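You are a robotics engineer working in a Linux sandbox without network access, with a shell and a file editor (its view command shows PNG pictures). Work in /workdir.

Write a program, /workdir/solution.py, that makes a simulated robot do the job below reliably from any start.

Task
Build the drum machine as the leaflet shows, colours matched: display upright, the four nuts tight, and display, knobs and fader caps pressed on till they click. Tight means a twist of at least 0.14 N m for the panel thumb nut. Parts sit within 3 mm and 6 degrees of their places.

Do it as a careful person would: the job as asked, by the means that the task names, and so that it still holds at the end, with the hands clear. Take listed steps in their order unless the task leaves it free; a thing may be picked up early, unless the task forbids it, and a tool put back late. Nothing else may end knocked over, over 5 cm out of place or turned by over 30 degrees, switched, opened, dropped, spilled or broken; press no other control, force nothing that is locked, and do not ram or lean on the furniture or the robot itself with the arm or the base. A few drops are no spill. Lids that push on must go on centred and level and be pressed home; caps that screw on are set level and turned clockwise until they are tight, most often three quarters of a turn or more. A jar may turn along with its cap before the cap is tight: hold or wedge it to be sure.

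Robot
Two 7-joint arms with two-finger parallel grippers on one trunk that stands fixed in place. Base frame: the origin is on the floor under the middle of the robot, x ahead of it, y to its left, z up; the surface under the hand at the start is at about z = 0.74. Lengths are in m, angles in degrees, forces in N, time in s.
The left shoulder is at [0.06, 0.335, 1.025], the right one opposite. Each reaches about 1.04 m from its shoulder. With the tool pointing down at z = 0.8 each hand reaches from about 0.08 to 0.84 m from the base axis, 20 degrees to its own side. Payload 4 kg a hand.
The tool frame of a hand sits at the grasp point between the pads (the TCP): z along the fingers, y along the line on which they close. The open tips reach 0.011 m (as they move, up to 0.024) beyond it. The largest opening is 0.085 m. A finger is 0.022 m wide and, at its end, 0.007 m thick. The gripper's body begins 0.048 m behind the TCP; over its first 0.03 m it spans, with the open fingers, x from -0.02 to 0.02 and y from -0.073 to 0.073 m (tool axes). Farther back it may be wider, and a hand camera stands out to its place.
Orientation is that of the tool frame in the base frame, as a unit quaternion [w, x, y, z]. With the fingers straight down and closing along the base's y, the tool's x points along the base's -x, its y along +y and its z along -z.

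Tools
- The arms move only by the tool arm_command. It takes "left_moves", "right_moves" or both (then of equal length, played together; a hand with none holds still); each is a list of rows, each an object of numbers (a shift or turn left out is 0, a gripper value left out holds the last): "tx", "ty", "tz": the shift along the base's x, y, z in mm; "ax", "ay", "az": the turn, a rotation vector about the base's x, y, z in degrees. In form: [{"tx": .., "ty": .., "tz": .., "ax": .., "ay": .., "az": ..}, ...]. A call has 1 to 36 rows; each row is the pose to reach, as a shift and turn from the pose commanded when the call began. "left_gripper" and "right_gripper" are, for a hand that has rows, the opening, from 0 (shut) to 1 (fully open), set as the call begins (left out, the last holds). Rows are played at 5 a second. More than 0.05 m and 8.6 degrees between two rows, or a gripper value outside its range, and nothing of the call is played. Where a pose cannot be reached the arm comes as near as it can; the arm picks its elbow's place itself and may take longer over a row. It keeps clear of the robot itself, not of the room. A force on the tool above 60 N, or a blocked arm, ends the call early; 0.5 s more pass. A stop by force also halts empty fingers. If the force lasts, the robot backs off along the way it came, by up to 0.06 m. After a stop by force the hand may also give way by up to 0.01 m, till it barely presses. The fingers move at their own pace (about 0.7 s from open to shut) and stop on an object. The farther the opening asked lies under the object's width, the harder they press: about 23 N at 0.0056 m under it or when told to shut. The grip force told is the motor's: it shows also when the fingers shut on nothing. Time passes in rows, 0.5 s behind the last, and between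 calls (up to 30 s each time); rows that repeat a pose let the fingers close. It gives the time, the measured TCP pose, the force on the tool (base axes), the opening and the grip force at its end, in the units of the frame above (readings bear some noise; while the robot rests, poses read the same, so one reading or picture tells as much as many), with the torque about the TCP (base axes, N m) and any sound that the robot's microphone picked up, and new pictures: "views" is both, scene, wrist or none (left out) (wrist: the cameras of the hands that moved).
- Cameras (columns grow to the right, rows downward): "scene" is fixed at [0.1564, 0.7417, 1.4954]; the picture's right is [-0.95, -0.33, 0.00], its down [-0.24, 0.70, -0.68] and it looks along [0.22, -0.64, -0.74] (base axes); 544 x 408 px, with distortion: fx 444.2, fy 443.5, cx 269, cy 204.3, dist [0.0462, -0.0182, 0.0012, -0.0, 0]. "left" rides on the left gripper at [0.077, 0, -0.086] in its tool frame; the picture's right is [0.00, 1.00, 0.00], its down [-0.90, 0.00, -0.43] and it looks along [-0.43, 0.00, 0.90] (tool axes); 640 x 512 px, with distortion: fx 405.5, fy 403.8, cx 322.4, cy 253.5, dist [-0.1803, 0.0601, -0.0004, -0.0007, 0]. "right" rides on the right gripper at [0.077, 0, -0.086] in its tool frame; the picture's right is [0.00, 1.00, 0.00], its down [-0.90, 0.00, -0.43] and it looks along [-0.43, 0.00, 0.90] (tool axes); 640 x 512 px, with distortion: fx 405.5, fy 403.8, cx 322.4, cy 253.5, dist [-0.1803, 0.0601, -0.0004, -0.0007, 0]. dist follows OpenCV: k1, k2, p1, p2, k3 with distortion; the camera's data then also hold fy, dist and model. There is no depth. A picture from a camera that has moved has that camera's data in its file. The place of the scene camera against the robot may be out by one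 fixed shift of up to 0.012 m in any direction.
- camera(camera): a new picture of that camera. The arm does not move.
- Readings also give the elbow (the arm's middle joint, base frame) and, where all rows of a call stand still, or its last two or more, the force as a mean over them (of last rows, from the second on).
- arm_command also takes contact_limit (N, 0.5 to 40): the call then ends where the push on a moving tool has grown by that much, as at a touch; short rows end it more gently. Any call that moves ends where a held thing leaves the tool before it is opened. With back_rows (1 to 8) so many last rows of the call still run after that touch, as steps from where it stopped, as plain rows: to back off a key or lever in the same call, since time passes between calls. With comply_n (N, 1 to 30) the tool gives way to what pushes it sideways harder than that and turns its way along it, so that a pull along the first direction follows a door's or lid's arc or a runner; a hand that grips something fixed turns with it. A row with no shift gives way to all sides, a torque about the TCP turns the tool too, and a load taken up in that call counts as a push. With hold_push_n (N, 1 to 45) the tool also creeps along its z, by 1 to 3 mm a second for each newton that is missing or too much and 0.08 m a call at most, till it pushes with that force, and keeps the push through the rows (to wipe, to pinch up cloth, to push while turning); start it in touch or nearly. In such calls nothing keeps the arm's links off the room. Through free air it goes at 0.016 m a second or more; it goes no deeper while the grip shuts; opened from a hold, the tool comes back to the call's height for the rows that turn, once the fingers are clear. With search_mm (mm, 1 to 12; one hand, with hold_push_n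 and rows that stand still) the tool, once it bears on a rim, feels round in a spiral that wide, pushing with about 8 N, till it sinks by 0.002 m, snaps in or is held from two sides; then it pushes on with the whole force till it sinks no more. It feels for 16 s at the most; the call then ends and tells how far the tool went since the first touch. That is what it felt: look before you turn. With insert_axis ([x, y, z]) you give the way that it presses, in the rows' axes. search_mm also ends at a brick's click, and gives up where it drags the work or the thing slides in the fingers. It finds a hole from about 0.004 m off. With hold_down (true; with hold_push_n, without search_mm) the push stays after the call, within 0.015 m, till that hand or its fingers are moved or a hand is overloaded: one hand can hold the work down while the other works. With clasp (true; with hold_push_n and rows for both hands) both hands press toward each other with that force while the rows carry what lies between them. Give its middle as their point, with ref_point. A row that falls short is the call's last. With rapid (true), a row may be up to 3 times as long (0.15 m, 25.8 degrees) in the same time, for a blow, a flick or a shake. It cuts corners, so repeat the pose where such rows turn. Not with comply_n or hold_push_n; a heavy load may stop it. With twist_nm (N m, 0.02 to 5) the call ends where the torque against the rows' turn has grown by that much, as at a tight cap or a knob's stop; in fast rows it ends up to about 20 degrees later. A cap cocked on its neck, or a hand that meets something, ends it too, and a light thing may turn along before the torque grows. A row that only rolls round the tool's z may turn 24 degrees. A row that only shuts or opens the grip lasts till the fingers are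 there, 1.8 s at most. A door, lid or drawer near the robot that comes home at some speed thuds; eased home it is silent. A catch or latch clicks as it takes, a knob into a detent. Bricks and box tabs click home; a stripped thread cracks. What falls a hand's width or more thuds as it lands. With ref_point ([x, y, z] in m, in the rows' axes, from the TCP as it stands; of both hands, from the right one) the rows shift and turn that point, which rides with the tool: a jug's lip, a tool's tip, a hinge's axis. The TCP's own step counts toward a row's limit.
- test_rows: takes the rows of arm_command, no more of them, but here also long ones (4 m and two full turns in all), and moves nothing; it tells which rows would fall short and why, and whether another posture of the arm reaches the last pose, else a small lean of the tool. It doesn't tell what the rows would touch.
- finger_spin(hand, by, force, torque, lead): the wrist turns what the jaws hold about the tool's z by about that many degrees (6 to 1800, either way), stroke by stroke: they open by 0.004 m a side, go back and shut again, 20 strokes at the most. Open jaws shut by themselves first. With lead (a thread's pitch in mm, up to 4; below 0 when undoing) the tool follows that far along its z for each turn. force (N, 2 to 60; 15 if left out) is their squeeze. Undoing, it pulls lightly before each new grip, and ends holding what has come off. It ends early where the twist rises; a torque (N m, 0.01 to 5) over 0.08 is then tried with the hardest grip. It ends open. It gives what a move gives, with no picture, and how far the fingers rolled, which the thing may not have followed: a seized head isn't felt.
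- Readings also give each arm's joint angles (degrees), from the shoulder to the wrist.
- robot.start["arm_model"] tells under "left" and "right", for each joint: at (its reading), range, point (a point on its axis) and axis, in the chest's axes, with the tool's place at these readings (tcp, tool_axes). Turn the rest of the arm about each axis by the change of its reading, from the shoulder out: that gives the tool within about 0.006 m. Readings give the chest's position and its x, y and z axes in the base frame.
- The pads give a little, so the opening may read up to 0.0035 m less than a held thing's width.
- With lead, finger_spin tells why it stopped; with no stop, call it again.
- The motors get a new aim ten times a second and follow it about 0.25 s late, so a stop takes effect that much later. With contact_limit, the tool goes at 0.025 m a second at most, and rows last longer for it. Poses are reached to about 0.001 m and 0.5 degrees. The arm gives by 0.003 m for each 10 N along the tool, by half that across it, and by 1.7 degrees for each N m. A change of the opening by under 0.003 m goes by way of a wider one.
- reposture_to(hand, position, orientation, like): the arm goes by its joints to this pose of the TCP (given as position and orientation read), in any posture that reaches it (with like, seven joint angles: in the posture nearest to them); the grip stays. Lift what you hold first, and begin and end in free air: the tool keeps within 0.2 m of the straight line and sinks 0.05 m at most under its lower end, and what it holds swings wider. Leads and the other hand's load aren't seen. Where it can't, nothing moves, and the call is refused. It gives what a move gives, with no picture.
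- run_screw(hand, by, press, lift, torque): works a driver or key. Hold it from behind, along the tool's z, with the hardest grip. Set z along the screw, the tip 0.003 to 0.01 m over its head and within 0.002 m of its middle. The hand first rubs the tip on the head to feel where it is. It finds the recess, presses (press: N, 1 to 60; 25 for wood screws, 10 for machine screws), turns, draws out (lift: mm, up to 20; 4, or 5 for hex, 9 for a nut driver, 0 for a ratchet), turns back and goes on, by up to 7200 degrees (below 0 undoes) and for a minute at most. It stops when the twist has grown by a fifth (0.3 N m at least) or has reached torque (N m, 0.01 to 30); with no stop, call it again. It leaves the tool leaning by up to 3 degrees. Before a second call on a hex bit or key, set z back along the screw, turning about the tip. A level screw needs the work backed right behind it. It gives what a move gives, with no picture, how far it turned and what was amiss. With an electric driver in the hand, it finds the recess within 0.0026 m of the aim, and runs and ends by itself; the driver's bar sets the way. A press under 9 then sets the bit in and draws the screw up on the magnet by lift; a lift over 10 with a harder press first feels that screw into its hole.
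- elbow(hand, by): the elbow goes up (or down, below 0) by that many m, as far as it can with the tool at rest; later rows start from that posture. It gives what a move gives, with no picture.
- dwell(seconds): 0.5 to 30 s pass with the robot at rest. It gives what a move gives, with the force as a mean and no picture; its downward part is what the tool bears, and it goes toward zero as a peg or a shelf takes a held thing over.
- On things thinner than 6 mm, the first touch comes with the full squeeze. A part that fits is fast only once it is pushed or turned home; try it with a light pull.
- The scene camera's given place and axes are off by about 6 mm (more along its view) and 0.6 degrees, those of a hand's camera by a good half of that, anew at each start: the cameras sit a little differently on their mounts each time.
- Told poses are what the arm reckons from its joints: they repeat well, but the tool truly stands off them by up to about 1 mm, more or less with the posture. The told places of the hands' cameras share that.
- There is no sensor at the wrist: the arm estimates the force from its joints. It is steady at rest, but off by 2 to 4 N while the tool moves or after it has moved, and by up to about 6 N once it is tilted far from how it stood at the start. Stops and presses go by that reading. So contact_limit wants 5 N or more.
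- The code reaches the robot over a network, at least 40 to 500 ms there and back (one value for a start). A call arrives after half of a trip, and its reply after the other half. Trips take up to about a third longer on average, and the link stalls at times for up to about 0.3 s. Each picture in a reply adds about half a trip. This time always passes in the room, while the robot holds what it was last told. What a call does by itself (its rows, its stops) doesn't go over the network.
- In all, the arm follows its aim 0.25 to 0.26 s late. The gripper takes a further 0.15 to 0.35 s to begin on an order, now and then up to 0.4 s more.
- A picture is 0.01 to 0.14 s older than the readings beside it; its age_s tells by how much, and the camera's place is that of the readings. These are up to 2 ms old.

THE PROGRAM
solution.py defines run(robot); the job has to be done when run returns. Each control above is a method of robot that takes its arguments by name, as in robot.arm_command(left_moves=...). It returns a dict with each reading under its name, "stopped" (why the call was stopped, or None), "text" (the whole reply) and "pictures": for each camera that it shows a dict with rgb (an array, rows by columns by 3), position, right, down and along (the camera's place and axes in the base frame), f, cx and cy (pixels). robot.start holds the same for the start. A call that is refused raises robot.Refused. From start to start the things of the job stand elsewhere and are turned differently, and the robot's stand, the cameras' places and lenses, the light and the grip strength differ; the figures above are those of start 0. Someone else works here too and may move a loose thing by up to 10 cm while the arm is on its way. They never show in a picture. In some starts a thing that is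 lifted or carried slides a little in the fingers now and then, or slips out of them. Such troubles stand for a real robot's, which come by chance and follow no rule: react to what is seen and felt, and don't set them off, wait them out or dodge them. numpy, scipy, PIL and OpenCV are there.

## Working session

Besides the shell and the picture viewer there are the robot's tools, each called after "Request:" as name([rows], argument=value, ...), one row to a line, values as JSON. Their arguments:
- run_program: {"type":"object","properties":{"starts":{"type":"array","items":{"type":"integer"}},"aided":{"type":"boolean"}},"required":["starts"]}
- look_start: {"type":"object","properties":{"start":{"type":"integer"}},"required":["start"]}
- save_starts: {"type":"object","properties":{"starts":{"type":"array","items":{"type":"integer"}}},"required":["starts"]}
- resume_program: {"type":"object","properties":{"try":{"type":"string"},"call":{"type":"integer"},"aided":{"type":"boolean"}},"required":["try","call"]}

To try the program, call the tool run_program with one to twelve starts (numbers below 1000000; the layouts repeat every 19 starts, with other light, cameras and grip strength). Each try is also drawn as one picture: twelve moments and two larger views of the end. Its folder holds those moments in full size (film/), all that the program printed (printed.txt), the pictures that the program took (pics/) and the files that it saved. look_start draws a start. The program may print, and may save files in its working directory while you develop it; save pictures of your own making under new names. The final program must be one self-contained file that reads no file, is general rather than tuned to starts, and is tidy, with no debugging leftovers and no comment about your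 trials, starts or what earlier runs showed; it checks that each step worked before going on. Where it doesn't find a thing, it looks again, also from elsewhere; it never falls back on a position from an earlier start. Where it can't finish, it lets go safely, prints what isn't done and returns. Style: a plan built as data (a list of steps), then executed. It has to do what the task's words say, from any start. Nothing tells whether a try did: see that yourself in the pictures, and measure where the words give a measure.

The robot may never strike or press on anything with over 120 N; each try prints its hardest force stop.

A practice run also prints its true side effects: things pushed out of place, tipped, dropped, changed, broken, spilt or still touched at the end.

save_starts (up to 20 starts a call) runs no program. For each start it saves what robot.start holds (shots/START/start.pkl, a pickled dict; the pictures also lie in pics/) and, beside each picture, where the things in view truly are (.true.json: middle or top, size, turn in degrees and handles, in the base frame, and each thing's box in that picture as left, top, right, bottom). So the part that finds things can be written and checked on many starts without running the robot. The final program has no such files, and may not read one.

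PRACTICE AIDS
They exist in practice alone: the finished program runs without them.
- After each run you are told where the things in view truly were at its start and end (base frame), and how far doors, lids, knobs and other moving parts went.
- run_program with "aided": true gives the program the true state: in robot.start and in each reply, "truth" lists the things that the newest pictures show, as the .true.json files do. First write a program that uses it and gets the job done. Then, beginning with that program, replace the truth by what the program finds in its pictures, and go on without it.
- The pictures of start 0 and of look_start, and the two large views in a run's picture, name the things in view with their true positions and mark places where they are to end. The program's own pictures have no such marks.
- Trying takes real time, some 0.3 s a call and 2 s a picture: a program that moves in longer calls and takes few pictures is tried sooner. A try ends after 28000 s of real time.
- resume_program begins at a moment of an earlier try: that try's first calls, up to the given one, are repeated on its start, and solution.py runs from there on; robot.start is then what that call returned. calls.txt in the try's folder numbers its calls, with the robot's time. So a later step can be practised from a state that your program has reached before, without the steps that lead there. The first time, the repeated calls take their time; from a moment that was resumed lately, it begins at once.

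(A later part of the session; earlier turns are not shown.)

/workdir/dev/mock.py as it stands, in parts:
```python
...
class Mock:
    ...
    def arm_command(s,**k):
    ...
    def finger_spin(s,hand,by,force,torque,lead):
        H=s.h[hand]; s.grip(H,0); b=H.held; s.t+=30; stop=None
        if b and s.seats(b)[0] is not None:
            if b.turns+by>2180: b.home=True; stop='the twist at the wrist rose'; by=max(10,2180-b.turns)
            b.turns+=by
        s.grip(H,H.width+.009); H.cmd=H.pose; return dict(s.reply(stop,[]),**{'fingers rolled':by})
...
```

View /workdir/runs/032_start92/film.png

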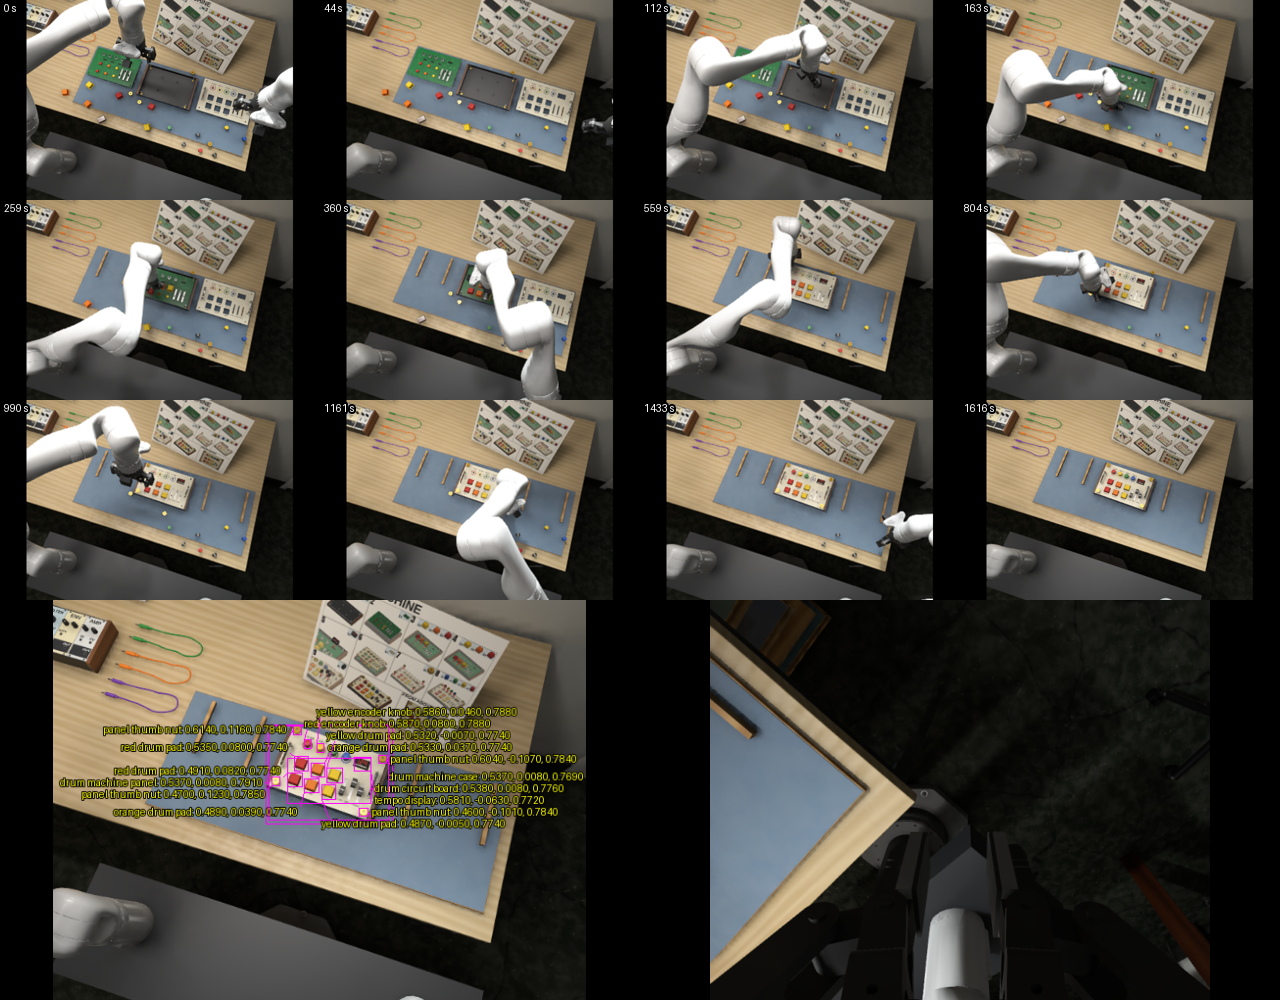

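```bash
cd /workdir/runs/032_start92; cat printed.txt; grep -n -v "arm_command" calls.txt; ls pics | grep png | tr '\n' ' ' | cut -c1-3000; cat ../../dev/pm.py; cat pics/$(ls pics | grep json | sed -n 100p)
```

```text
fit the front right nut: the panel is not where it was
fit the blue knob: the knob has slid in the fingers
The drum machine is built.
8:8 32.1 s reposture_to
93:93 307.3 s reposture_to
100:100 327.7 s reposture_to
188:188 603.2 s finger_spin
233:233 763.5 s finger_spin
235:235 767.6 s finger_spin
237:237 770.4 s finger_spin
239:239 773.2 s finger_spin
241:241 776.0 s finger_spin
243:243 778.8 s finger_spin
245:245 781.6 s finger_spin
247:247 784.4 s finger_spin
249:249 787.2 s finger_spin
251:251 790.0 s finger_spin
253:253 792.8 s finger_spin
255:255 795.6 s finger_spin
257:257 798.4 s finger_spin
259:259 801.2 s finger_spin
261:261 804.0 s finger_spin
263:263 806.9 s finger_spin
265:265 809.6 s finger_spin
267:267 812.5 s finger_spin
269:269 815.2 s finger_spin
271:271 818.0 s finger_spin
273:273 820.8 s finger_spin
275:275 823.6 s finger_spin
277:277 826.4 s finger_spin
279:279 829.3 s finger_spin
281:281 832.1 s finger_spin
283:283 834.9 s finger_spin
285:285 837.7 s finger_spin
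287:287 840.5 s finger_spin
289:289 843.3 s finger_spin
291:291 846.1 s finger_spin
293:293 848.9 s finger_spin
295:295 851.7 s finger_spin
297:297 854.5 s finger_spin
299:299 857.3 s finger_spin
301:301 860.1 s finger_spin
303:303 862.9 s finger_spin
305:305 865.7 s finger_spin
307:307 868.5 s finger_spin
309:309 871.4 s finger_spin
311:311 874.1 s finger_spin
313:313 877.0 s finger_spin
315:315 879.8 s finger_spin
317:317 882.6 s finger_spin
319:319 885.4 s finger_spin
321:321 888.2 s finger_spin
323:323 891.0 s finger_spin
325:325 893.8 s finger_spin
406:406 1161.1 s finger_spin
453:453 1330.3 s finger_spin
457:457 1341.8 s reposture_to
000_left.png 000_right.png 000_scene.png 004_left.png 006_left.png 007_left.png 009_left.png 013_right.png 015_right.png 016_right.png 018_right.png 019_right.png 021_right.png 022_right.png 024_right.png 025_right.png 029_left.png 030_left.png 032_left.png 033_left.png 035_left.png 036_left.png 038_left.png 039_left.png 041_left.png 042_left.png 047_left.png 049_left.png 052_left.png 054_left.png 055_left.png 056_left.png 058_left.png 059_left.png 061_left.png 066_left.png 069_left.png 071_left.png 072_left.png 074_left.png 079_left.png 082_left.png 084_left.png 085_left.png 086_left.png 091_left.png 095_left.png 096_left.png 097_left.png 098_left.png 103_left.png 106_left.png 108_left.png 109_left.png 110_left.png 115_left.png 118_left.png 120_left.png 121_left.png 126_right.png 136_right.png 137_right.png 138_right.png 140_right.png 144_right.png 147_right.png 149_right.png 150_right.png 151_right.png 152_right.png 153_right.png 154_right.png 160_right.png 165_right.png 166_right.png 167_right.png 168_right.png 169_right.png 174_right.png 175_right.png 178_right.png 179_right.png 180_right.png 181_right.png 184_left.png 185_left.png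 186_left.png 190_left.png 194_left.png 195_left.png 233_left.png 234_left.png 235_left.png 236_left.png 240_left.png 243_left.png 244_left.png 377_left.png 378_left.png 384_right.png 385_right.png 386_right.png 387_right.png 388_right.png 393_right.png 398_right.png 399_right.png 400_right.png 401_right.png 402_right.png 403_right.png 404_right.png 405_right.png 407_left.png 408_left.png 410_left.png 411_left.png 413_right.png 414_right.png 415_right.png 416_right.png 417_right.png 418_right.png 422_right.png 425_right.png 426_right.png 463_right.png 464_right.png 465_right.png 466_right.png 470_right.png 475_right.png 476_right.png 512_right.png 515_left.png 516_left.png 517_left.png 522_left.png 525_left.png 527_right.png 531_right.png 535_right.png 536_right.png 537_right.png 538_right.png 542_right.png 545_right.png 546_right.png 547_right.png 549_right.png 553_right.png 558_right.png 559_right.png 560_right.png 561_right.png 568_right.png 569_right.png 570_right.png 571_right.png 575_right.png 580_right.png 581_right.png 582_right.png 583_right.png 587_right.png 591_right.png 592_right.png 593_right.png 594_right.png 598_right.png 602_right.png 604_left.png 605_left.png 606_left.png 611_left.png 617_left.png 
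"""pm.py RUN n1 n2 ... : montage of pictures by number"""
import sys,glob,cv2,numpy as np
run=sys.argv[1]; ims=[]
for n in sys.argv[2:]:
    f=glob.glob(f'/workdir/runs/{run}/pics/{int(n):03d}_*.png')[0]
    im=cv2.imread(f); cv2.putText(im,f.split('/')[-1][:-4],(5,25),0,.8,(255,0,255),2); ims.append(im)
while len(ims)%3: ims.append(np.zeros_like(ims[0]))
cv2.imwrite('/workdir/view/a.png',np.vstack([np.hstack(ims[i:i+3]) for i in range(0,len(ims),3)]))
{"position": [0.4682, -0.3984, 0.8992], "right": [-0.864, -0.5034, 0.0049], "down": [-0.4534, 0.7824, 0.4269], "along": [-0.2187, 0.3667, -0.9043], "f": 405.5, "cx": 322.4, "cy": 253.5, "fy": 403.8, "dist": [-0.1803, 0.0601, -0.0004, -0.0007, 0], "model": "radial", "age_s": 0.04}
```

```bash
cd /workdir/runs; sed -n 175,240p 032_start92/calls.txt | tr '\n' ';'; echo; sed -n 324,340p 032_start92/calls.txt | tr '\n' ';'; echo; for d in 027_* 028_* 029_* 030_* 031_* 032_*; do echo "$d $(grep -c finger_spin $d/calls.txt)"; done | tr '\n' ';'; cd ../dev; python3 pm.py 032_start92 240 243 244 377 378 384
```

```text
175 531.5 s arm_command;176 535.9 s arm_command;177 537.1 s arm_command;178 541.5 s arm_command;179 542.7 s arm_command;180 547.2 s arm_command;181 548.4 s arm_command;182 552.7 s arm_command;183 553.9 s arm_command;184 558.6 s arm_command;185 559.8 s arm_command;186 564.4 s arm_command;187 565.9 s arm_command;188 603.2 s finger_spin;189 604.8 s arm_command;190 606.3 s arm_command;191 611.6 s arm_command;192 614.1 s arm_command;193 617.9 s arm_command;194 620.9 s arm_command;195 622.2 s arm_command;196 623.2 s arm_command;197 627.3 s arm_command;198 629.8 s arm_command;199 631.4 s arm_command;200 632.9 s arm_command;201 636.5 s arm_command;202 639.4 s arm_command;203 640.6 s arm_command;204 641.9 s arm_command;205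 645.9 s arm_command;206 647.0 s arm_command;207 652.4 s arm_command;208 654.3 s arm_command;209 657.9 s arm_command;210 659.0 s arm_command;211 662.8 s arm_command;212 664.0 s arm_command;213 668.0 s arm_command;214 669.1 s arm_command;215 673.0 s arm_command;216 674.2 s arm_command;217 678.2 s arm_command;218 679.3 s arm_command;219 683.4 s arm_command;220 684.5 s arm_command;221 688.4 s arm_command;222 689.5 s arm_command;223 693.4 s arm_command;224 694.8 s arm_command;225 698.7 s arm_command;226 700.0 s arm_command;227 704.6 s arm_command;228 706.8 s arm_command;229 710.7 s arm_command;230 711.9 s arm_command;231 715.7 s arm_command;232 717.2 s arm_command;233 763.5 s finger_spin;234 764.3 s arm_command;235 767.6 s finger_spin;236 768.3 s arm_command;237 770.4 s finger_spin;238 771.1 s arm_command;239 773.2 s finger_spin;240 773.9 s arm_command;
324 891.8 s arm_command;325 893.8 s finger_spin;326 895.2 s arm_command;327 896.7 s arm_command;328 902.7 s arm_command;329 904.9 s arm_command;330 907.1 s arm_command;331 908.0 s arm_command;332 916.0 s arm_command;333 916.8 s arm_command;334 920.5 s arm_command;335 924.5 s arm_command;336 928.8 s arm_command;337 932.8 s arm_command;338 936.6 s arm_command;339 939.6 s arm_command;340 940.8 s arm_command;
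027_start76 0;027_start77 4;027_start78 4;027_start80 5;027_start81 4;027_start82 4;027_start83 4;027_start86 4;027_start87 4;027_start88 4;027_start89 4;027_start91 4;028_start76 4;029_* ;030_start76 0;030_start77 0;030_start86 0;031_start78 4;031_start80 4;031_start82 4;031_start88 4;032_start100 5;032_start101 6;032_start102 4;032_start103 4;032_start92 50;032_start93 5;032_start94 4;032_start95 5;032_start96 4;032_start97 4;032_start98 5;032_start99 5;grep: 029_*/calls.txt: No such file or directory
```

View /workdir/view/a.png

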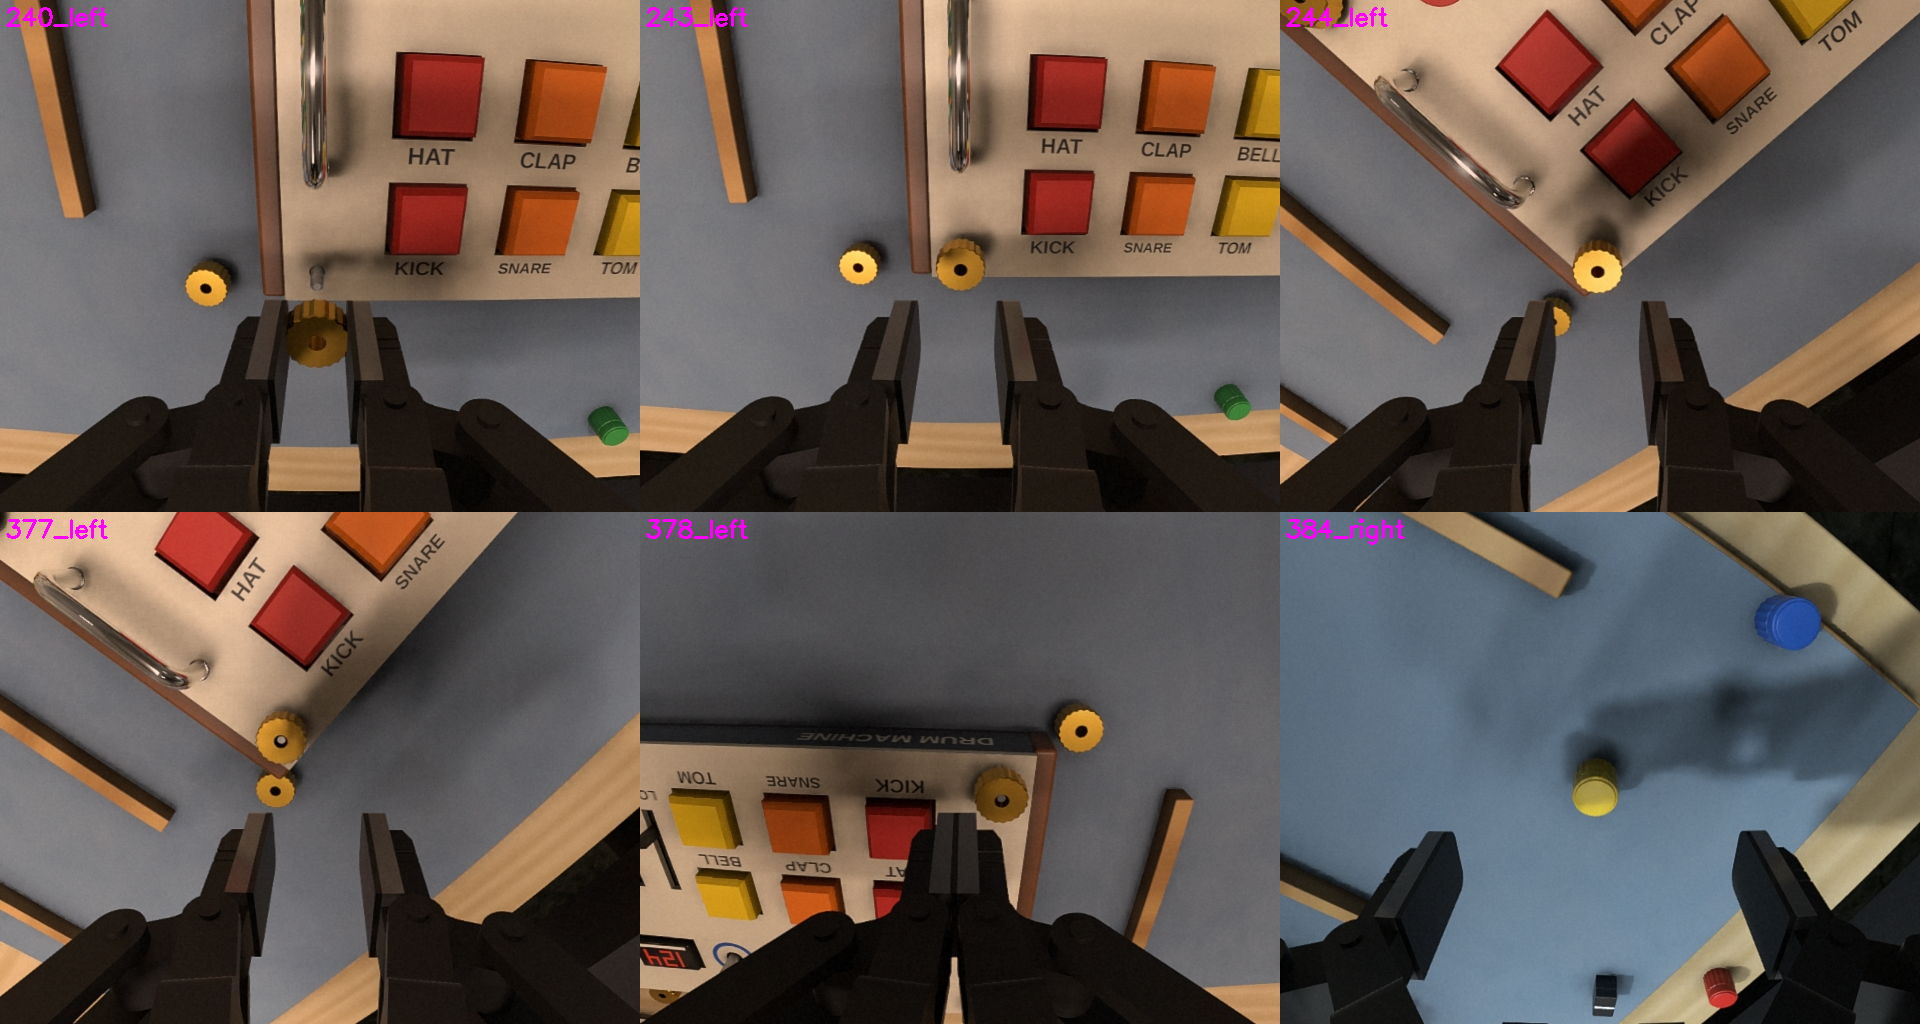

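```bash
cd /workdir; cat > solution.py <<'EOF'
def run(robot):
    def show(r):
        print(r["text"]); print({k: v for k, v in r.items() if k not in ("text", "pictures") and not k.startswith(("left", "right", "chest"))}); print('---')
    show(robot.start)
    show(robot.camera(camera="left"))
    for _ in range(2):
        show(robot.arm_command(left_moves=[{"tz": 0}]))
        show(robot.finger_spin(hand="left", by=450, force=25, torque=0.2, lead=0.5))
    robot.arm_command(left_moves=[{"tz": 25}, {"tz": 50}, {"tz": 50}], views="wrist")
EOF
```

```text
(no output)
```

Request:
resume_program(try="032_start92", call=233)

```text
start 92: the program ran to its end; ended at 772 s after 6 calls; force stops 0; side effects: none; picture: runs/033_start92/film.png
truly, at the start (base frame, m): drum machine case middle [0.541, -0.006, 0.769], turned -90.0 degrees; drum circuit board middle [0.563, 0.284, 0.776], turned -90.0 degrees; red drum pad middle [0.421, 0.038, 0.759], turned -103.0 degrees; orange drum pad middle [0.34, 0.339, 0.759], turned 154.0 degrees; yellow drum pad middle [0.318, 0.027, 0.757], turned -147.0 degrees; red drum pad middle [0.426, 0.208, 0.759], turned 137.0 degrees; orange drum pad middle [0.364, 0.472, 0.75], turned -66.0 degrees; yellow drum pad middle [0.433, 0.368, 0.759], turned -20.0 degrees; drum machine panel middle [0.556, -0.296, 0.777], turned -90.0 degrees; tempo display middle [0.289, 0.248, 0.749], turned 136.0 degrees; panel thumb nut middle [0.653, -0.106, 0.755], turned -38.0 degrees; panel thumb nut middle [0.332, -0.275, 0.755], turned -104.0 degrees; panel thumb nut middle [0.453, 0.157, 0.755], turned -8.0 degrees; panel thumb nut middle [0.425, 0.101, 0.755], turned -151.0 degrees; red encoder knob middle [0.292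, -0.242, 0.749], turned -35.0 degrees; yellow encoder knob middle [0.43, -0.331, 0.758], turned 27.0 degrees
truly, at the end (base frame, m): drum machine case middle [0.538, 0.008, 0.769], turned -91.0 degrees; drum circuit board middle [0.539, 0.007, 0.776], turned -91.0 degrees; red drum pad middle [0.535, 0.08, 0.774], turned -92.0 degrees; orange drum pad middle [0.49, 0.037, 0.774], turned 89.0 degrees; yellow drum pad middle [0.488, -0.007, 0.774], turned 178.0 degrees; red drum pad middle [0.491, 0.081, 0.774], turned 179.0 degrees; orange drum pad middle [0.534, 0.036, 0.774], turned -91.0 degrees; yellow drum pad middle [0.533, -0.008, 0.774], turned -92.0 degrees; drum machine panel middle [0.538, 0.009, 0.791], turned -92.0 degrees; tempo display middle [0.583, -0.063, 0.772], turned -91.0 degrees; panel thumb nut middle [0.653, -0.106, 0.755], turned -38.0 degrees; panel thumb nut middle [0.469, 0.122, 0.785], turned 34.0 degrees; panel thumb nut middle [0.453, 0.157, 0.755], turned -8.0 degrees; panel thumb nut middle [0.613, 0.118, 0.784], turned -174.0 degrees; red encoder knob middle [0.292, -0.242, 0.749], turned -35.0 degrees; yellow encoder knob middle [0.43, -0.331, 0.758], turned 27.0 degrees
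 0.924, -0.383, -0.001]
right_contact_force: [-0.5, -3.7, -1.2]
right_mean force: [-0.67, -3.36, -1.35]
right_ft_torque: [0.46, 0.0, -0.02]
right_grip_width: 0.0851
right_finger_force: 0.0
right_joint angles: [-63.4, 7.6, -19.7, 102.0, 3.0, 70.8, -2.1]
right_elbow: [0.0788, -0.3808, 1.4419]
chest position: [0.0001, 0.0001, 1.0248]
chest axes: [[1.0, 0.0, 0.0], [0.0, 1.0, 0.0], [0.0, 0.0, 1.0]]
fingers rolled: 0.0
strokes: 0
stopped: the jaws are shut, and hold nothing
{'stopped': 'the jaws are shut, and hold nothing', 'time': 767.6, 'fingers rolled': 0.0, 'strokes': 0}
---
time: 768.3
left_position: [0.4705, 0.1087, 0.8157]
left_orientation: [-0.004, 0.894, -0.448, 0.009]
left_contact_force: [0.2, 1.5, 0.9]
left_mean force: [0.01, 1.4, 0.99]
left_ft_torque: [-0.18, 0.08, -0.16]
left_grip_width: 0.0
left_finger_force: 26.6
left_joint angles: [15.5, 39.0, -19.8, 100.9, 19.2, 42.4, 8.0]
left_elbow: [0.3151, 0.265, 1.3529]
right_position: [0.3001, -0.5792, 1.03]
right_orientation: [0.002, 0.924, -0.383, -0.001]
right_contact_force: [-0.7, -3.8, -1.1]
right_mean force: [-0.47, -3.71, -1.14]
right_ft_torque: [0.46, -0.04, -0.02]
right_grip_width: 0.0851
right_finger_force: 0.1
right_joint angles: [-63.4, 7.6, -19.7, 102.0, 3.0, 70.8, -2.1]
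right_elbow: [0.0788, -0.3808, 1.4419]
left joints allow a turn about the tool's z of: [210.0, -250.0]
chest position: [0.0001, 0.0001, 1.0248]
chest axes: [[1.0, 0.0, 0.0], [0.0, 1.0, 0.0], [0.0, 0.0, 1.0]]
{'stopped': None, 'time': 768.3}
---
time: 770.4
left_position: [0.4705, 0.1087, 0.8157]
left_orientation: [-0.004, 0.894, -0.448, 0.009]
left_contact_force: [-0.2, 1.2, 0.8]
left_mean force: [-0.01, 1.4, 0.64]
left_ft_torque: [-0.07, 0.02, -0.15]
left_grip_width: 0.0
left_finger_force: 26.6
left_joint angles: [15.5, 39.0, -19.8, 100.9, 19.2, 42.4, 8.0]
left_elbow: [0.3151, 0.265, 1.3529]
right_position: [0.3001, -0.5792, 1.03]
right_orientation: [0.002, 0.924, -0.383, -0.001]
right_contact_force: [0.1, -3.6, -1.6]
right_mean force: [-0.09, -3.72, -1.16]
right_ft_torque: [0.44, 0.07, -0.03]
right_grip_width: 0.0851
right_finger_force: 0.0
right_joint angles: [-63.4, 7.6, -19.7, 102.0, 3.0, 70.8, -2.1]
right_elbow: [0.0788, -0.3808, 1.4419]
chest position: [0.0001, 0.0001, 1.0248]
chest axes: [[1.0, 0.0, 0.0], [0.0, 1.0, 0.0], [0.0, 0.0, 1.0]]
fingers rolled: 0.0
strokes: 0
stopped: the jaws are shut, and hold nothing
{'stopped': 'the jaws are shut, and hold nothing', 'time': 770.4, 'fingers rolled': 0.0, 'strokes': 0}
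---
```

```bash
cd /workdir; cp dev/final_candidate_2.py solution.py; grep -v "^right_\|^chest" runs/033_start92/printed.txt | head -75; ls runs/033_start92/pics runs/033_start92/film; grep -h "finger_sp" runs/026_*/log.txt runs/031_*/log.txt | cut -c1-330 | head -70
```

```text
time: 763.5
left_position: [0.4705, 0.1072, 0.8102]
left_orientation: [-0.002, 0.893, -0.449, 0.01]
left_contact_force: [-1.7, 0.8, 3.0]
left_ft_torque: [0.13, -0.01, 0.16]
left_grip_width: 0.0856
left_finger_force: 0.7
left_joint angles: [15.6, 39.6, -19.7, 101.2, 19.4, 41.5, 7.9]
left_elbow: [0.3181, 0.2639, 1.3501]
stopped: the force on the tool changed by as much as was asked; the commanded pose is now the measured one
fingers rolled: 260.0
strokes: 2
{'stopped': 'the force on the tool changed by as much as was asked; the commanded pose is now the measured one', 'time': 763.5, 'fingers rolled': 260.0, 'strokes': 2, 'arm_model': {'left': {'at': [6.29, 32.63, -32.05, 70.07, 16.81, 81.79, 143.42], 'range': [[-175.0, 175.0], [-126.0, 126.0], [-175.0, 175.0], [2.0, 145.0], [-175.0, 175.0], [-117.0, 117.0], [-175.0, 175.0]], 'point': [[0.06, 0.33, -0.1284], [0.0606, 0.3353, 0.0], [0.174, 0.3293, 0.1772], [0.2834, 0.3118, 0.3562], [0.4457, 0.1838, 0.3283], [0.5298, 0.1212, 0.3132], [0.5297, 0.1211, 0.1458]], 'axis': [[0.0, 0.0, -1.0], [0.1096, 0.994, 0.0], [0.5359, -0.0591, 0.8422], [0.5371, 0.7935, -0.2861], [0.7951, -0.5895, -0.1425], [0.5956, 0.8033, 0.0001], [0.0003, -0.0001, -1.0]], 'slides': [False, False, False, False, False, False, False], 'tcp': [0.5298, 0.1211, 0.0037], 'tool_axes': [[-1.0, -0.0004, -0.0003], [-0.0004, 1.0, -0.0001], [0.0003, -0.0001, -1.0]]}, 'right': {'at': [-53.94, 36.53, -93.25, 92.07, 36.53, 90.24, 139.91], 'range': [[-175.0, 175.0], [-126.0, 126.0], [-175.0, 175.0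], [2.0, 145.0], [-175.0, 175.0], [-117.0, 117.0], [-175.0, 175.0]], 'point': [[0.06, -0.33, -0.1284], [0.0557, -0.3332, 0.0], [0.1242, -0.4382, 0.169], [0.1946, -0.5355, 0.3419], [0.3512, -0.3979, 0.3466], [0.4324, -0.3298, 0.3471], [0.4325, -0.3298, 0.1797]], 'axis': [[0.0, 0.0, 1.0], [0.8084, 0.5886, 0.0], [-0.3504, 0.4813, -0.8035], [-0.518, 0.6152, 0.5943], [-0.7672, -0.6414, -0.0047], [-0.6414, 0.7672, -0.0011], [-0.0011, 0.0005, 1.0]], 'slides': [False, False, False, False, False, False, False], 'tcp': [0.4326, -0.3298, 0.0376], 'tool_axes': [[-1.0, 0.0033, -0.0011], [0.0033, 1.0, -0.0005], [0.0011, -0.0005, -1.0]]}}}
---
taken
{'stopped': None, 'taken': ''}
---
time: 764.3
left_position: [0.4701, 0.1064, 0.8109]
left_orientation: [0.0, 0.894, -0.448, 0.007]
left_contact_force: [-1.0, 0.7, 4.7]
left_mean force: [-1.04, 0.67, 3.72]
left_ft_torque: [0.06, -0.14, -0.04]
left_grip_width: 0.0856
left_finger_force: 1.2
left_joint angles: [15.3, 39.7, -20.0, 100.9, 19.0, 41.9, 8.2]
left_elbow: [0.3189, 0.265, 1.35]
left joints allow a turn about the tool's z of: [200.0, -250.0]
{'stopped': None, 'time': 764.3}
---
time: 767.6
left_position: [0.4705, 0.1087, 0.8157]
left_orientation: [-0.004, 0.894, -0.448, 0.009]
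left_contact_force: [-0.2, 1.4, 1.2]
left_mean force: [0.2, 1.22, 1.13]
left_ft_torque: [-0.15, 0.03, -0.18]
left_grip_width: 0.0
left_finger_force: 26.9
left_joint angles: [15.5, 39.0, -19.8, 100.9, 19.2, 42.4, 8.0]
left_elbow: [0.3151, 0.265, 1.3529]
fingers rolled: 0.0
strokes: 0
stopped: the jaws are shut, and hold nothing
{'stopped': 'the jaws are shut, and hold nothing', 'time': 767.6, 'fingers rolled': 0.0, 'strokes': 0}
---
time: 768.3
left_position: [0.4705, 0.1087, 0.8157]
left_orientation: [-0.004, 0.894, -0.448, 0.009]
left_contact_force: [0.2, 1.5, 0.9]
left_mean force: [0.01, 1.4, 0.99]
left_ft_torque: [-0.18, 0.08, -0.16]
left_grip_width: 0.0
left_finger_force: 26.6
left_joint angles: [15.5, 39.0, -19.8, 100.9, 19.2, 42.4, 8.0]
left_elbow: [0.3151, 0.265, 1.3529]
left joints allow a turn about the tool's z of: [210.0, -250.0]
{'stopped': None, 'time': 768.3}
---
time: 770.4
left_position: [0.4705, 0.1087, 0.8157]
left_orientation: [-0.004, 0.894, -0.448, 0.009]
left_contact_force: [-0.2, 1.2, 0.8]
left_mean force: [-0.01, 1.4, 0.64]
left_ft_torque: [-0.07, 0.02, -0.15]
left_grip_width: 0.0
left_finger_force: 26.6
left_joint angles: [15.5, 39.0, -19.8, 100.9, 19.2, 42.4, 8.0]
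left_elbow: [0.3151, 0.265, 1.3529]
fingers rolled: 0.0
strokes: 0
stopped: the jaws are shut, and hold nothing
{'stopped': 'the jaws are shut, and hold nothing', 'time': 770.4, 'fingers rolled': 0.0, 'strokes': 0}
---
runs/033_start92/film:
00_0s.png
01_29s.png
02_65s.png
03_112s.png
04_146s.png
05_181s.png
06_230s.png
07_288s.png
08_360s.png
09_502s.png
10_637s.png
11_772s.png

runs/033_start92/pics:
282_left.json
282_left.png
287_left.json
287_left.png
[618 #185]     finger_sp left  [602.1, 154.0, 802.8] F [0.3, 0.7, 1.2] w 0.0284 ['fingers rolled: 327.0', 'strokes: 4', 'stopped: the twist at the wrist rose to the torque asked for']
[788 #234]     finger_sp left  [457.9, 152.9, 802.9] F [-1.5, -0.4, 1.1] w 0.0304 ['fingers rolled: 331.0', 'strokes: 5', 'stopped: the twist at the wrist rose to the torque asked for']
[957 #281]     finger_sp left  [458.5, -70.3, 803.2] F [-0.4, 1.4, 1.0] w 0.0293 ['fingers rolled: 347.0', 'strokes: 4', 'stopped: the twist at the wrist rose to the torque asked for']
[1195 #342]     finger_sp left  [601.9, -70.7, 803.2] F [-0.3, 1.8, 0.6] w 0.0304 ['fingers rolled: 430.0', 'strokes: 5', 'stopped: the twist at the wrist rose to the torque asked for']
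[668 #224]     finger_sp right  [553.5, 51.5, 804.6] F [0.6, 2.0, 0.0] w 0.0284 ['fingers rolled: 206.0', 'strokes: 3', 'stopped: the twist at the wrist rose to the torque asked for']
[849 #281]     finger_sp right  [409.9, 52.5, 802.8] F [-0.1, 3.0, 0.5] w 0.0281 ['fingers rolled: 376.0', 'strokes: 4', 'stopped: the twist at the wrist rose to the torque asked for']
[1047 #341]     finger_sp right  [409.9, -172.5, 802.5] F [-0.8, 2.2, 0.8] w 0.0297 ['fingers rolled: 402.0', 'strokes: 4', 'stopped: the twist at the wrist rose to the torque asked for']
[1596 #509]     finger_sp right  [554.4, -172.6, 802.9] F [1.2, 2.1, -1.3] w 0.0297 ['fingers rolled: 384.0', 'strokes: 4', 'stopped: the twist at the wrist rose to the torque asked for']
[678 #207]     finger_sp left  [701.5, 109.9, 802.3] F [0.4, 0.5, -0.2] w 0.0285 ['fingers rolled: 430.0', 'strokes: 5', 'stopped: the twist at the wrist rose to the torque asked for']
[846 #253]     finger_sp left  [558.1, 121.7, 802.5] F [0.5, 0.4, -0.7] w 0.0285 ['fingers rolled: 441.0', 'strokes: 5', 'stopped: the twist at the wrist rose to the torque asked for']
[1079 #320]     finger_sp left  [539.8, -101.6, 802.3] F [0.4, 2.4, 0.2] w 0.0285 ['fingers rolled: 273.0', 'strokes: 4', 'stopped: the twist at the wrist rose to the torque asked for']
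[1267 #371]     finger_sp right  [680.8, -116.2, 802.6] F [0.4, 0.0, -0.7] w 0.0304 ['fingers rolled: 195.0', 'strokes: 3', 'stopped: the twist at the wrist rose to the torque asked for']
[718 #220]     finger_sp right  [554.7, 102.2, 802.6] F [-0.9, -1.7, -0.8] w 0.0304 ['fingers rolled: 450.0', 'strokes: 4']
[734 #222]     finger_sp right  [554.1, 102.1, 802.9] F [-1.5, -2.3, -0.3] w 0.0294 ['fingers rolled: 55.0', 'strokes: 2', 'stopped: the twist at the wrist rose to the torque asked for']
[917 #269]     finger_sp right  [410.2, 103.7, 802.4] F [-1.6, -1.7, -0.9] w 0.0288 ['fingers rolled: 310.0', 'strokes: 6', 'stopped: the twist at the wrist rose to the torque asked for']
[1095 #318]     finger_sp left  [406.3, -120.2, 802.1] F [-0.8, -2.7, 0.5] w 0.0285 ['fingers rolled: 303.0', 'strokes: 4', 'stopped: the twist at the wrist rose to the torque asked for']
[1326 #387]     finger_sp right  [550.7, -122.7, 802.3] F [-0.3, -0.4, -0.5] w 0.0304 ['fingers rolled: 416.0', 'strokes: 4', 'stopped: the twist at the wrist rose to the torque asked for']
[782 #213]     finger_sp right  [514.2, 16.7, 801.8] F [1.5, -2.1, 1.1] w 0.0293 ['fingers rolled: 336.0', 'strokes: 5', 'stopped: the twist at the wrist rose to the torque asked for']
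[982 #256]     finger_sp right  [659.6, 12.5, 801.6] F [1.1, -1.1, 1.6] w 0.03 ['fingers rolled: 390.0', 'strokes: 5', 'stopped: the twist at the wrist rose to the torque asked for']
[1119 #289]     finger_sp left  [666.2, 236.7, 803.8] F [0.6, 0.7, 0.0] w 0.0284 ['fingers rolled: 450.0', 'strokes: 4']
[1155 #291]     finger_sp left  [666.2, 237.0, 803.7] F [1.0, -0.3, 1.9] w 0.0284 ['fingers rolled: 450.0', 'strokes: 4']
[1201 #293]     finger_sp left  [666.0, 237.7, 803.0] F [0.6, 2.4, 0.4] w 0.0284 ['fingers rolled: 450.0', 'strokes: 4']
[1229 #295]     finger_sp left  [666.3, 236.8, 804.5] F [0.8, 0.8, 0.0] w 0.0284 ['fingers rolled: 173.0', 'strokes: 4', 'stopped: the twist at the wrist rose to the torque asked for']
[1418 #342]     finger_sp left  [522.5, 242.0, 802.3] F [0.8, 1.6, 0.4] w 0.0284 ['fingers rolled: 435.0', 'strokes: 5', 'stopped: the twist at the wrist rose to the torque asked for']
[767 #226]     finger_sp left  [680.2, 255.3, 802.5] F [0.2, -0.3, 0.4] w 0.0283 ['fingers rolled: 243.0', 'strokes: 4', 'stopped: the twist at the wrist rose to the torque asked for']
[929 #273]     finger_sp left  [537.5, 256.8, 802.4] F [0.4, -0.6, 2.5] w 0.0297 ['fingers rolled: 450.0', 'strokes: 4']
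[952 #275]     finger_sp left  [537.5, 255.8, 804.8] F [1.0, 0.9, 0.5] w 0.0304 ['fingers rolled: 22.0', 'strokes: 2', 'stopped: the twist at the wrist rose to the torque asked for']
[1120 #322]     finger_sp left  [534.3, 34.7, 802.6] F [0.5, -1.1, 1.2] w 0.0283 ['fingers rolled: 354.0', 'strokes: 4', 'stopped: the twist at the wrist rose to the torque asked for']
[1309 #365]     finger_sp left  [677.7, 31.2, 802.2] F [0.0, 0.3, 1.9] w 0.029 ['fingers rolled: 400.0', 'strokes: 6', 'stopped: the twist at the wrist rose to the torque asked for']
[1084 #319]     finger_sp left  [710.1, 101.4, 801.8] F [1.3, -1.9, -1.2] w 0.0293 ['fingers rolled: 413.0', 'strokes: 5', 'stopped: the twist at the wrist rose to the torque asked for']
[1264 #366]     finger_sp left  [566.5, 102.3, 801.8] F [1.7, -0.6, -0.2] w 0.0289 ['fingers rolled: 367.0', 'strokes: 4', 'stopped: the twist at the wrist rose to the torque asked for']
[1446 #409]     finger_sp left  [564.2, -121.2, 801.9] F [0.8, -1.5, -1.4] w 0.0283 ['fingers rolled: 430.0', 'strokes: 5', 'stopped: the twist at the wrist rose to the torque asked for']
[1736 #477]     finger_sp right  [708.9, -124.4, 801.5] F [0.5, -1.1, 0.8] w 0.0304 ['fingers rolled: 397.0', 'strokes: 5', 'stopped: the twist at the wrist rose to the torque asked for']
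[720 #219]     finger_sp left  [692.2, 268.1, 802.5] F [-0.5, 0.8, -0.2] w 0.0285 ['fingers rolled: 243.0', 'strokes: 4', 'stopped: the twist at the wrist rose to the torque asked for']
[881 #264]     finger_sp left  [547.6, 266.1, 802.1] F [-0.3, -0.1, -0.2] w 0.0304 ['fingers rolled: 433.0', 'strokes: 5', 'stopped: the twist at the wrist rose to the torque asked for']
[1037 #309]     finger_sp left  [549.7, 42.6, 802.6] F [-1.2, 1.8, -0.5] w 0.0285 ['fingers rolled: 293.0', 'strokes: 4', 'stopped: the twist at the wrist rose to the torque asked for']
[1220 #354]     finger_sp left  [692.8, 43.6, 802.3] F [0.3, -0.1, -0.8] w 0.0285 ['fingers rolled: 356.0', 'strokes: 4', 'stopped: the twist at the wrist rose to the torque asked for']
[662 #210]     finger_sp left  [602.8, 201.7, 802.2] F [-0.6, 0.8, -0.1] w 0.0291 ['fingers rolled: 354.0', 'strokes: 4', 'stopped: the twist at the wrist rose to the torque asked for']
[904 #272]     finger_sp right  [458.5, 202.7, 802.4] F [-1.1, -0.5, -0.7] w 0.0291 ['fingers rolled: 431.0', 'strokes: 5', 'stopped: the twist at the wrist rose to the torque asked for']
[1079 #320]     finger_sp left  [457.1, -20.7, 802.1] F [1.4, 1.1, -1.0] w 0.0285 ['fingers rolled: 416.0', 'strokes: 4', 'stopped: the twist at the wrist rose to the torque asked for']
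[1262 #365]     finger_sp left  [603.0, -21.3, 802.1] F [1.6, 0.6, -1.3] w 0.0285 ['fingers rolled: 280.0', 'strokes: 5', 'stopped: the twist at the wrist rose to the torque asked for']
[594 #181]     finger_sp left  [614.7, 105.3, 802.9] F [-2.3, -1.9, -0.6] w 0.0284 ['fingers rolled: 253.0', 'strokes: 4', 'stopped: the twist at the wrist rose to the torque asked for']
[752 #226]     finger_sp left  [470.6, 105.2, 802.5] F [-0.6, -2.2, 0.4] w 0.0304 ['fingers rolled: 450.0', 'strokes: 4']
[765 #228]     finger_sp left  [470.4, 105.7, 804.8] F [-1.0, -1.5, -1.3] w 0.0284 ['fingers rolled: 2.0', 'strokes: 2', 'stopped: the twist at the wrist rose to the torque asked for']
[940 #276]     finger_sp left  [469.1, -118.7, 802.8] F [-1.5, -0.7, -1.5] w 0.0284 ['fingers rolled: 283.0', 'strokes: 4', 'stopped: the twist at the wrist rose to the torque asked for']
[1130 #326]     finger_sp right  [611.7, -121.3, 802.6] F [1.4, 0.3, -0.9] w 0.0284 ['fingers rolled: 252.0', 'strokes: 4', 'stopped: the twist at the wrist rose to the torque asked for']
[732 #217]     finger_sp left  [600.6, 202.2, 802.7] F [-0.7, -1.5, 1.1] w 0.0285 ['fingers rolled: 405.0', 'strokes: 4', 'stopped: the twist at the wrist rose to the torque asked for']
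[895 #269]     finger_sp left  [457.4, 202.3, 802.8] F [-1.9, -0.9, 0.5] w 0.0285 ['fingers rolled: 205.0', 'strokes: 4', 'stopped: the twist at the wrist rose to the torque asked for']
[1129 #339]     finger_sp right  [459.6, -22.3, 802.1] F [2.0, -3.7, 0.6] w 0.0304 ['fingers rolled: 390.0', 'strokes: 4', 'stopped: the twist at the wrist rose to the torque asked for']
[1291 #384]     finger_sp right  [604.0, -21.6, 803.5] F [2.1, -2.3, 1.1] w 0.0285 ['fingers rolled: 243.0', 'strokes: 4', 'stopped: the twist at the wrist rose to the torque asked for']
[644 #189]     finger_sp left  [704.3, 150.1, 801.9] F [-0.5, -0.9, -2.6] w 0.0293 ['fingers rolled: 450.0', 'strokes: 4']
[657 #191]     finger_sp left  [704.4, 150.6, 804.4] F [0.3, 1.4, -0.3] w 0.0288 ['fingers rolled: 2.0', 'strokes: 2', 'stopped: the twist at the wrist rose to the torque asked for']
[845 #238]     finger_sp left  [560.6, 151.6, 801.8] F [1.9, -0.7, -2.0] w 0.0288 ['fingers rolled: 366.0', 'strokes: 5', 'stopped: the twist at the wrist rose to the torque asked for']
[1024 #286]     finger_sp right  [558.2, -72.2, 801.8] F [1.5, -1.3, 0.4] w 0.0284 ['fingers rolled: 303.0', 'strokes: 4', 'stopped: the twist at the wrist rose to the torque asked for']
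[1350 #360]     finger_sp right  [702.4, -73.6, 803.1] F [0.2, 0.2, 0.9] w 0.0288 ['fingers rolled: 381.0', 'strokes: 5', 'stopped: the twist at the wrist rose to the torque asked for']
[1255 #417]     finger_sp left  [665.7, 210.7, 802.8] F [0.2, -1.0, 2.1] w 0.0293 ['fingers rolled: 231.0', 'strokes: 4', 'stopped: the twist at the wrist rose to the torque asked for']
[1541 #502]     finger_sp left  [522.2, 209.5, 802.3] F [-2.9, -1.4, 2.0] w 0.0285 ['fingers rolled: 355.0', 'strokes: 5', 'stopped: the twist at the wrist rose to the torque asked for']
[1702 #549]     finger_sp left  [523.2, -14.3, 802.8] F [-0.5, -1.8, 1.0] w 0.0285 ['fingers rolled: 293.0', 'strokes: 4', 'stopped: the twist at the wrist rose to the torque asked for']
[2011 #634]     finger_sp right  [667.0, -13.2, 802.8] F [-0.6, -1.0, 1.8] w 0.0293 ['fingers rolled: 391.0', 'strokes: 5', 'stopped: the twist at the wrist rose to the torque asked for']
[1569 #521]     finger_sp left  [602.2, 252.1, 802.3] F [-0.7, -0.1, -2.0] w 0.0296 ['fingers rolled: 347.0', 'strokes: 4', 'stopped: the twist at the wrist rose to the torque asked for']
[1941 #639]     finger_sp left  [457.9, 251.6, 803.2] F [-0.3, -1.2, -1.6] w 0.0304 ['fingers rolled: 248.0', 'strokes: 4', 'stopped: the twist at the wrist rose to the torque asked for']
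[2218 #720]     finger_sp right  [457.7, 26.9, 803.5] F [2.1, -1.3, 0.5] w 0.0285 ['fingers rolled: 390.0', 'strokes: 4', 'stopped: the twist at the wrist rose to the torque asked for']
[2379 #766]     finger_sp right  [601.8, 27.2, 802.2] F [-0.2, -1.6, 0.6] w 0.0296 ['fingers rolled: 217.0', 'strokes: 3', 'stopped: the twist at the wrist rose to the torque asked for']
[2180 #613]     finger_sp right  [552.9, 102.2, 802.4] F [-0.4, 0.4, 3.1] w 0.0284 ['fingers rolled: 147.0', 'strokes: 3', 'stopped: the twist at the wrist rose to the torque asked for']
[2377 #675]     finger_sp left  [409.2, 103.1, 803.1] F [1.4, -1.4, -0.6] w 0.0287 ['fingers rolled: 220.0', 'strokes: 4', 'stopped: the twist at the wrist rose to the torque asked for']
[2570 #732]     finger_sp left  [408.0, -120.3, 802.0] F [1.3, -2.1, 1.5] w 0.0304 ['fingers rolled: 354.0', 'strokes: 4', 'stopped: the twist at the wrist rose to the torque asked for']
[2801 #802]     finger_sp right  [552.2, -122.2, 805.5] F [2.0, -1.3, 1.9] w 0.0287 ['fingers rolled: 354.0', 'strokes: 4', 'stopped: the twist at the wrist rose to the torque asked for']
[984 #297]     finger_sp left  [694.2, 268.7, 802.1] F [-0.9, -1.8, 0.5] w 0.0283 ['fingers rolled: 272.0', 'strokes: 4', 'stopped: the twist at the wrist rose to the torque asked for']
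[1229 #369]     finger_sp left  [550.8, 267.7, 801.8] F [-0.8, -2.5, -0.1] w 0.0304 ['fingers rolled: 450.0', 'strokes: 5']
[1243 #371]     finger_sp left  [551.3, 267.9, 804.6] F [-0.9, -1.9, 0.0] w 0.0296 ['fingers rolled: 11.0', 'strokes: 2', 'stopped: the twist at the wrist rose to the torque asked for']
```

```bash
cd /workdir; cat > solution.py <<'EOF'
def run(robot):
    def show(r):
        print(" | ".join(l for l in r["text"].splitlines() if not l.startswith(("right", "chest", "left_elbow", "left joints"))))
    show(robot.start)
    show(robot.finger_spin(hand="left", by=130, force=25, torque=0.2, lead=0.5))
    robot.camera(camera="left")
    for _ in range(3):
        show(robot.finger_spin(hand="left", by=130, force=25, torque=0.2, lead=0.5))
        robot.camera(camera="left")
    robot.arm_command(left_moves=[{"tz": 25}, {"tz": 50}, {"tz": 50}], views="wrist")
EOF
```

```text
(no output)
```

Request:
resume_program(try="032_start92", call=232)

```text
start 92: the program ran to its end; ended at 789 s after 9 calls; force stops 0; side effects: none; picture: runs/034_start92/film.png
truly, at the start (base frame, m): drum machine case middle [0.541, -0.006, 0.769], turned -90.0 degrees; drum circuit board middle [0.563, 0.284, 0.776], turned -90.0 degrees; red drum pad middle [0.421, 0.038, 0.759], turned -103.0 degrees; orange drum pad middle [0.34, 0.339, 0.759], turned 154.0 degrees; yellow drum pad middle [0.318, 0.027, 0.757], turned -147.0 degrees; red drum pad middle [0.426, 0.208, 0.759], turned 137.0 degrees; orange drum pad middle [0.364, 0.472, 0.75], turned -66.0 degrees; yellow drum pad middle [0.433, 0.368, 0.759], turned -20.0 degrees; drum machine panel middle [0.556, -0.296, 0.777], turned -90.0 degrees; tempo display middle [0.289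, 0.248, 0.749], turned 136.0 degrees; panel thumb nut middle [0.653, -0.106, 0.755], turned -38.0 degrees; panel thumb nut middle [0.332, -0.275, 0.755], turned -104.0 degrees; panel thumb nut middle [0.453, 0.157, 0.755], turned -8.0 degrees; panel thumb nut middle [0.425, 0.101, 0.755], turned -151.0 degrees; red encoder knob middle [0.292, -0.242, 0.749], turned -35.0 degrees; yellow encoder knob middle [0.43, -0.331, 0.758], turned 27.0 degrees
truly, at the end (base frame, m): drum machine case middle [0.541, -0.006, 0.769], turned -90.0 degrees; drum circuit board middle [0.542, -0.006, 0.776], turned -90.0 degrees; red drum pad middle [0.536, 0.065, 0.774], turned -90.0 degrees; orange drum pad middle [0.492, 0.021, 0.774], turned 90.0 degrees; yellow drum pad middle [0.491, -0.022, 0.774], turned 180.0 degrees; red drum pad middle [0.492, 0.066, 0.774], turned -180.0 degrees; orange drum pad middle [0.536, 0.022, 0.774], turned -90.0 degrees; yellow drum pad middle [0.536, -0.023, 0.774], turned -90.0 degrees; drum machine panel middle [0.541, -0.006, 0.791], turned -90.0 degrees; tempo display middle [0.587, -0.076, 0.772], turned -90.0 degrees; panel thumb nut middle [0.653, -0.106, 0.755], turned -38.0 degrees; panel thumb nut middle [0.47, 0.107, 0.784], turned -102.0 degrees; panel thumb nut middle [0.453, 0.157, 0.755], turned -8.0 degrees; panel thumb nut middle [0.614, 0.106, 0.784], turned -173.0 degrees; red encoder knob middle [0.292, -0.242, 0.749], turned -35.0 degrees; yellow encoder knob middle [0.43, -0.331, 0.758], turned 27.0 degrees
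time: 717.2 | left_position: [0.4698, 0.1064, 0.8047] | left_orientation: [-0.002, -0.221, 0.975, 0.001] | left_contact_force: [-0.3, -1.4, -2.1] | left_ft_torque: [0.07, -0.04, 0.02] | left_grip_width: 0.02 | left_finger_force: 33.0 | left_joint angles: [-3.7, 53.1, -55.2, 99.2, 51.3, 57.1, 82.9]
time: 733.7 | left_position: [0.4699, 0.1064, 0.8025] | left_orientation: [-0.002, 0.378, 0.926, -0.001] | left_contact_force: [-0.5, 0.9, -0.3] | left_mean force: [-0.42, 0.86, -0.51] | left_ft_torque: [0.03, 0.03, -0.02] | left_grip_width: 0.0299 | left_finger_force: 0.0 | left_joint angles: [-6.5, 57.3, -62.1, 99.3, 57.5, 61.6, 148.5] | fingers rolled: 130.0 | strokes: 2
time: 750.6 | left_position: [0.4697, 0.1066, 0.8024] | left_orientation: [-0.001, 0.456, 0.89, 0.0] | left_contact_force: [-0.7, 1.3, 0.5] | left_mean force: [-0.82, 0.88, 0.47] | left_ft_torque: [-0.08, -0.14, -0.02] | left_grip_width: 0.0284 | left_finger_force: 0.1 | left_joint angles: [-5.4, 55.5, -59.2, 99.4, 55.2, 59.4, 159.9] | fingers rolled: 130.0 | strokes: 2
time: 775.3 | left_position: [0.4699, 0.1062, 0.8026] | left_orientation: [-0.002, -0.469, 0.883, 0.003] | left_contact_force: [0.1, 0.5, -0.1] | left_mean force: [-0.04, 0.85, -0.29] | left_ft_torque: [0.02, 0.07, -0.12] | left_grip_width: 0.0304 | left_finger_force: 0.2 | left_joint angles: [7.9, 44.2, -32.6, 99.6, 31.5, 46.1, 68.4] | fingers rolled: 130.0 | strokes: 3
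time: 787.6 | left_position: [0.4697, 0.1061, 0.8025] | left_orientation: [-0.001, -0.372, 0.928, 0.002] | left_contact_force: [-0.2, 0.5, 0.7] | left_mean force: [-0.04, 0.58, 0.72] | left_ft_torque: [-0.03, 0.05, 0.0] | left_grip_width: 0.0293 | left_finger_force: 0.0 | left_joint angles: [6.1, 45.0, -35.7, 99.8, 34.5, 46.8, 78.0] | fingers rolled: 2.0 | strokes: 2 | stopped: the twist at the wrist rose to the torque asked for
```

```bash
cd /workdir; cat > solution.py <<'EOF'
def run(robot):
    def show(r):
        print(" | ".join(l for l in r["text"].splitlines() if not l.startswith(("right", "chest", "left_elbow", "left joints"))))
    show(robot.finger_spin(hand="left", by=450, force=25, torque=0.2, lead=0.5))
    robot.camera(camera="left")
    robot.camera(camera="scene")
EOF
```

```text
(no output)
```

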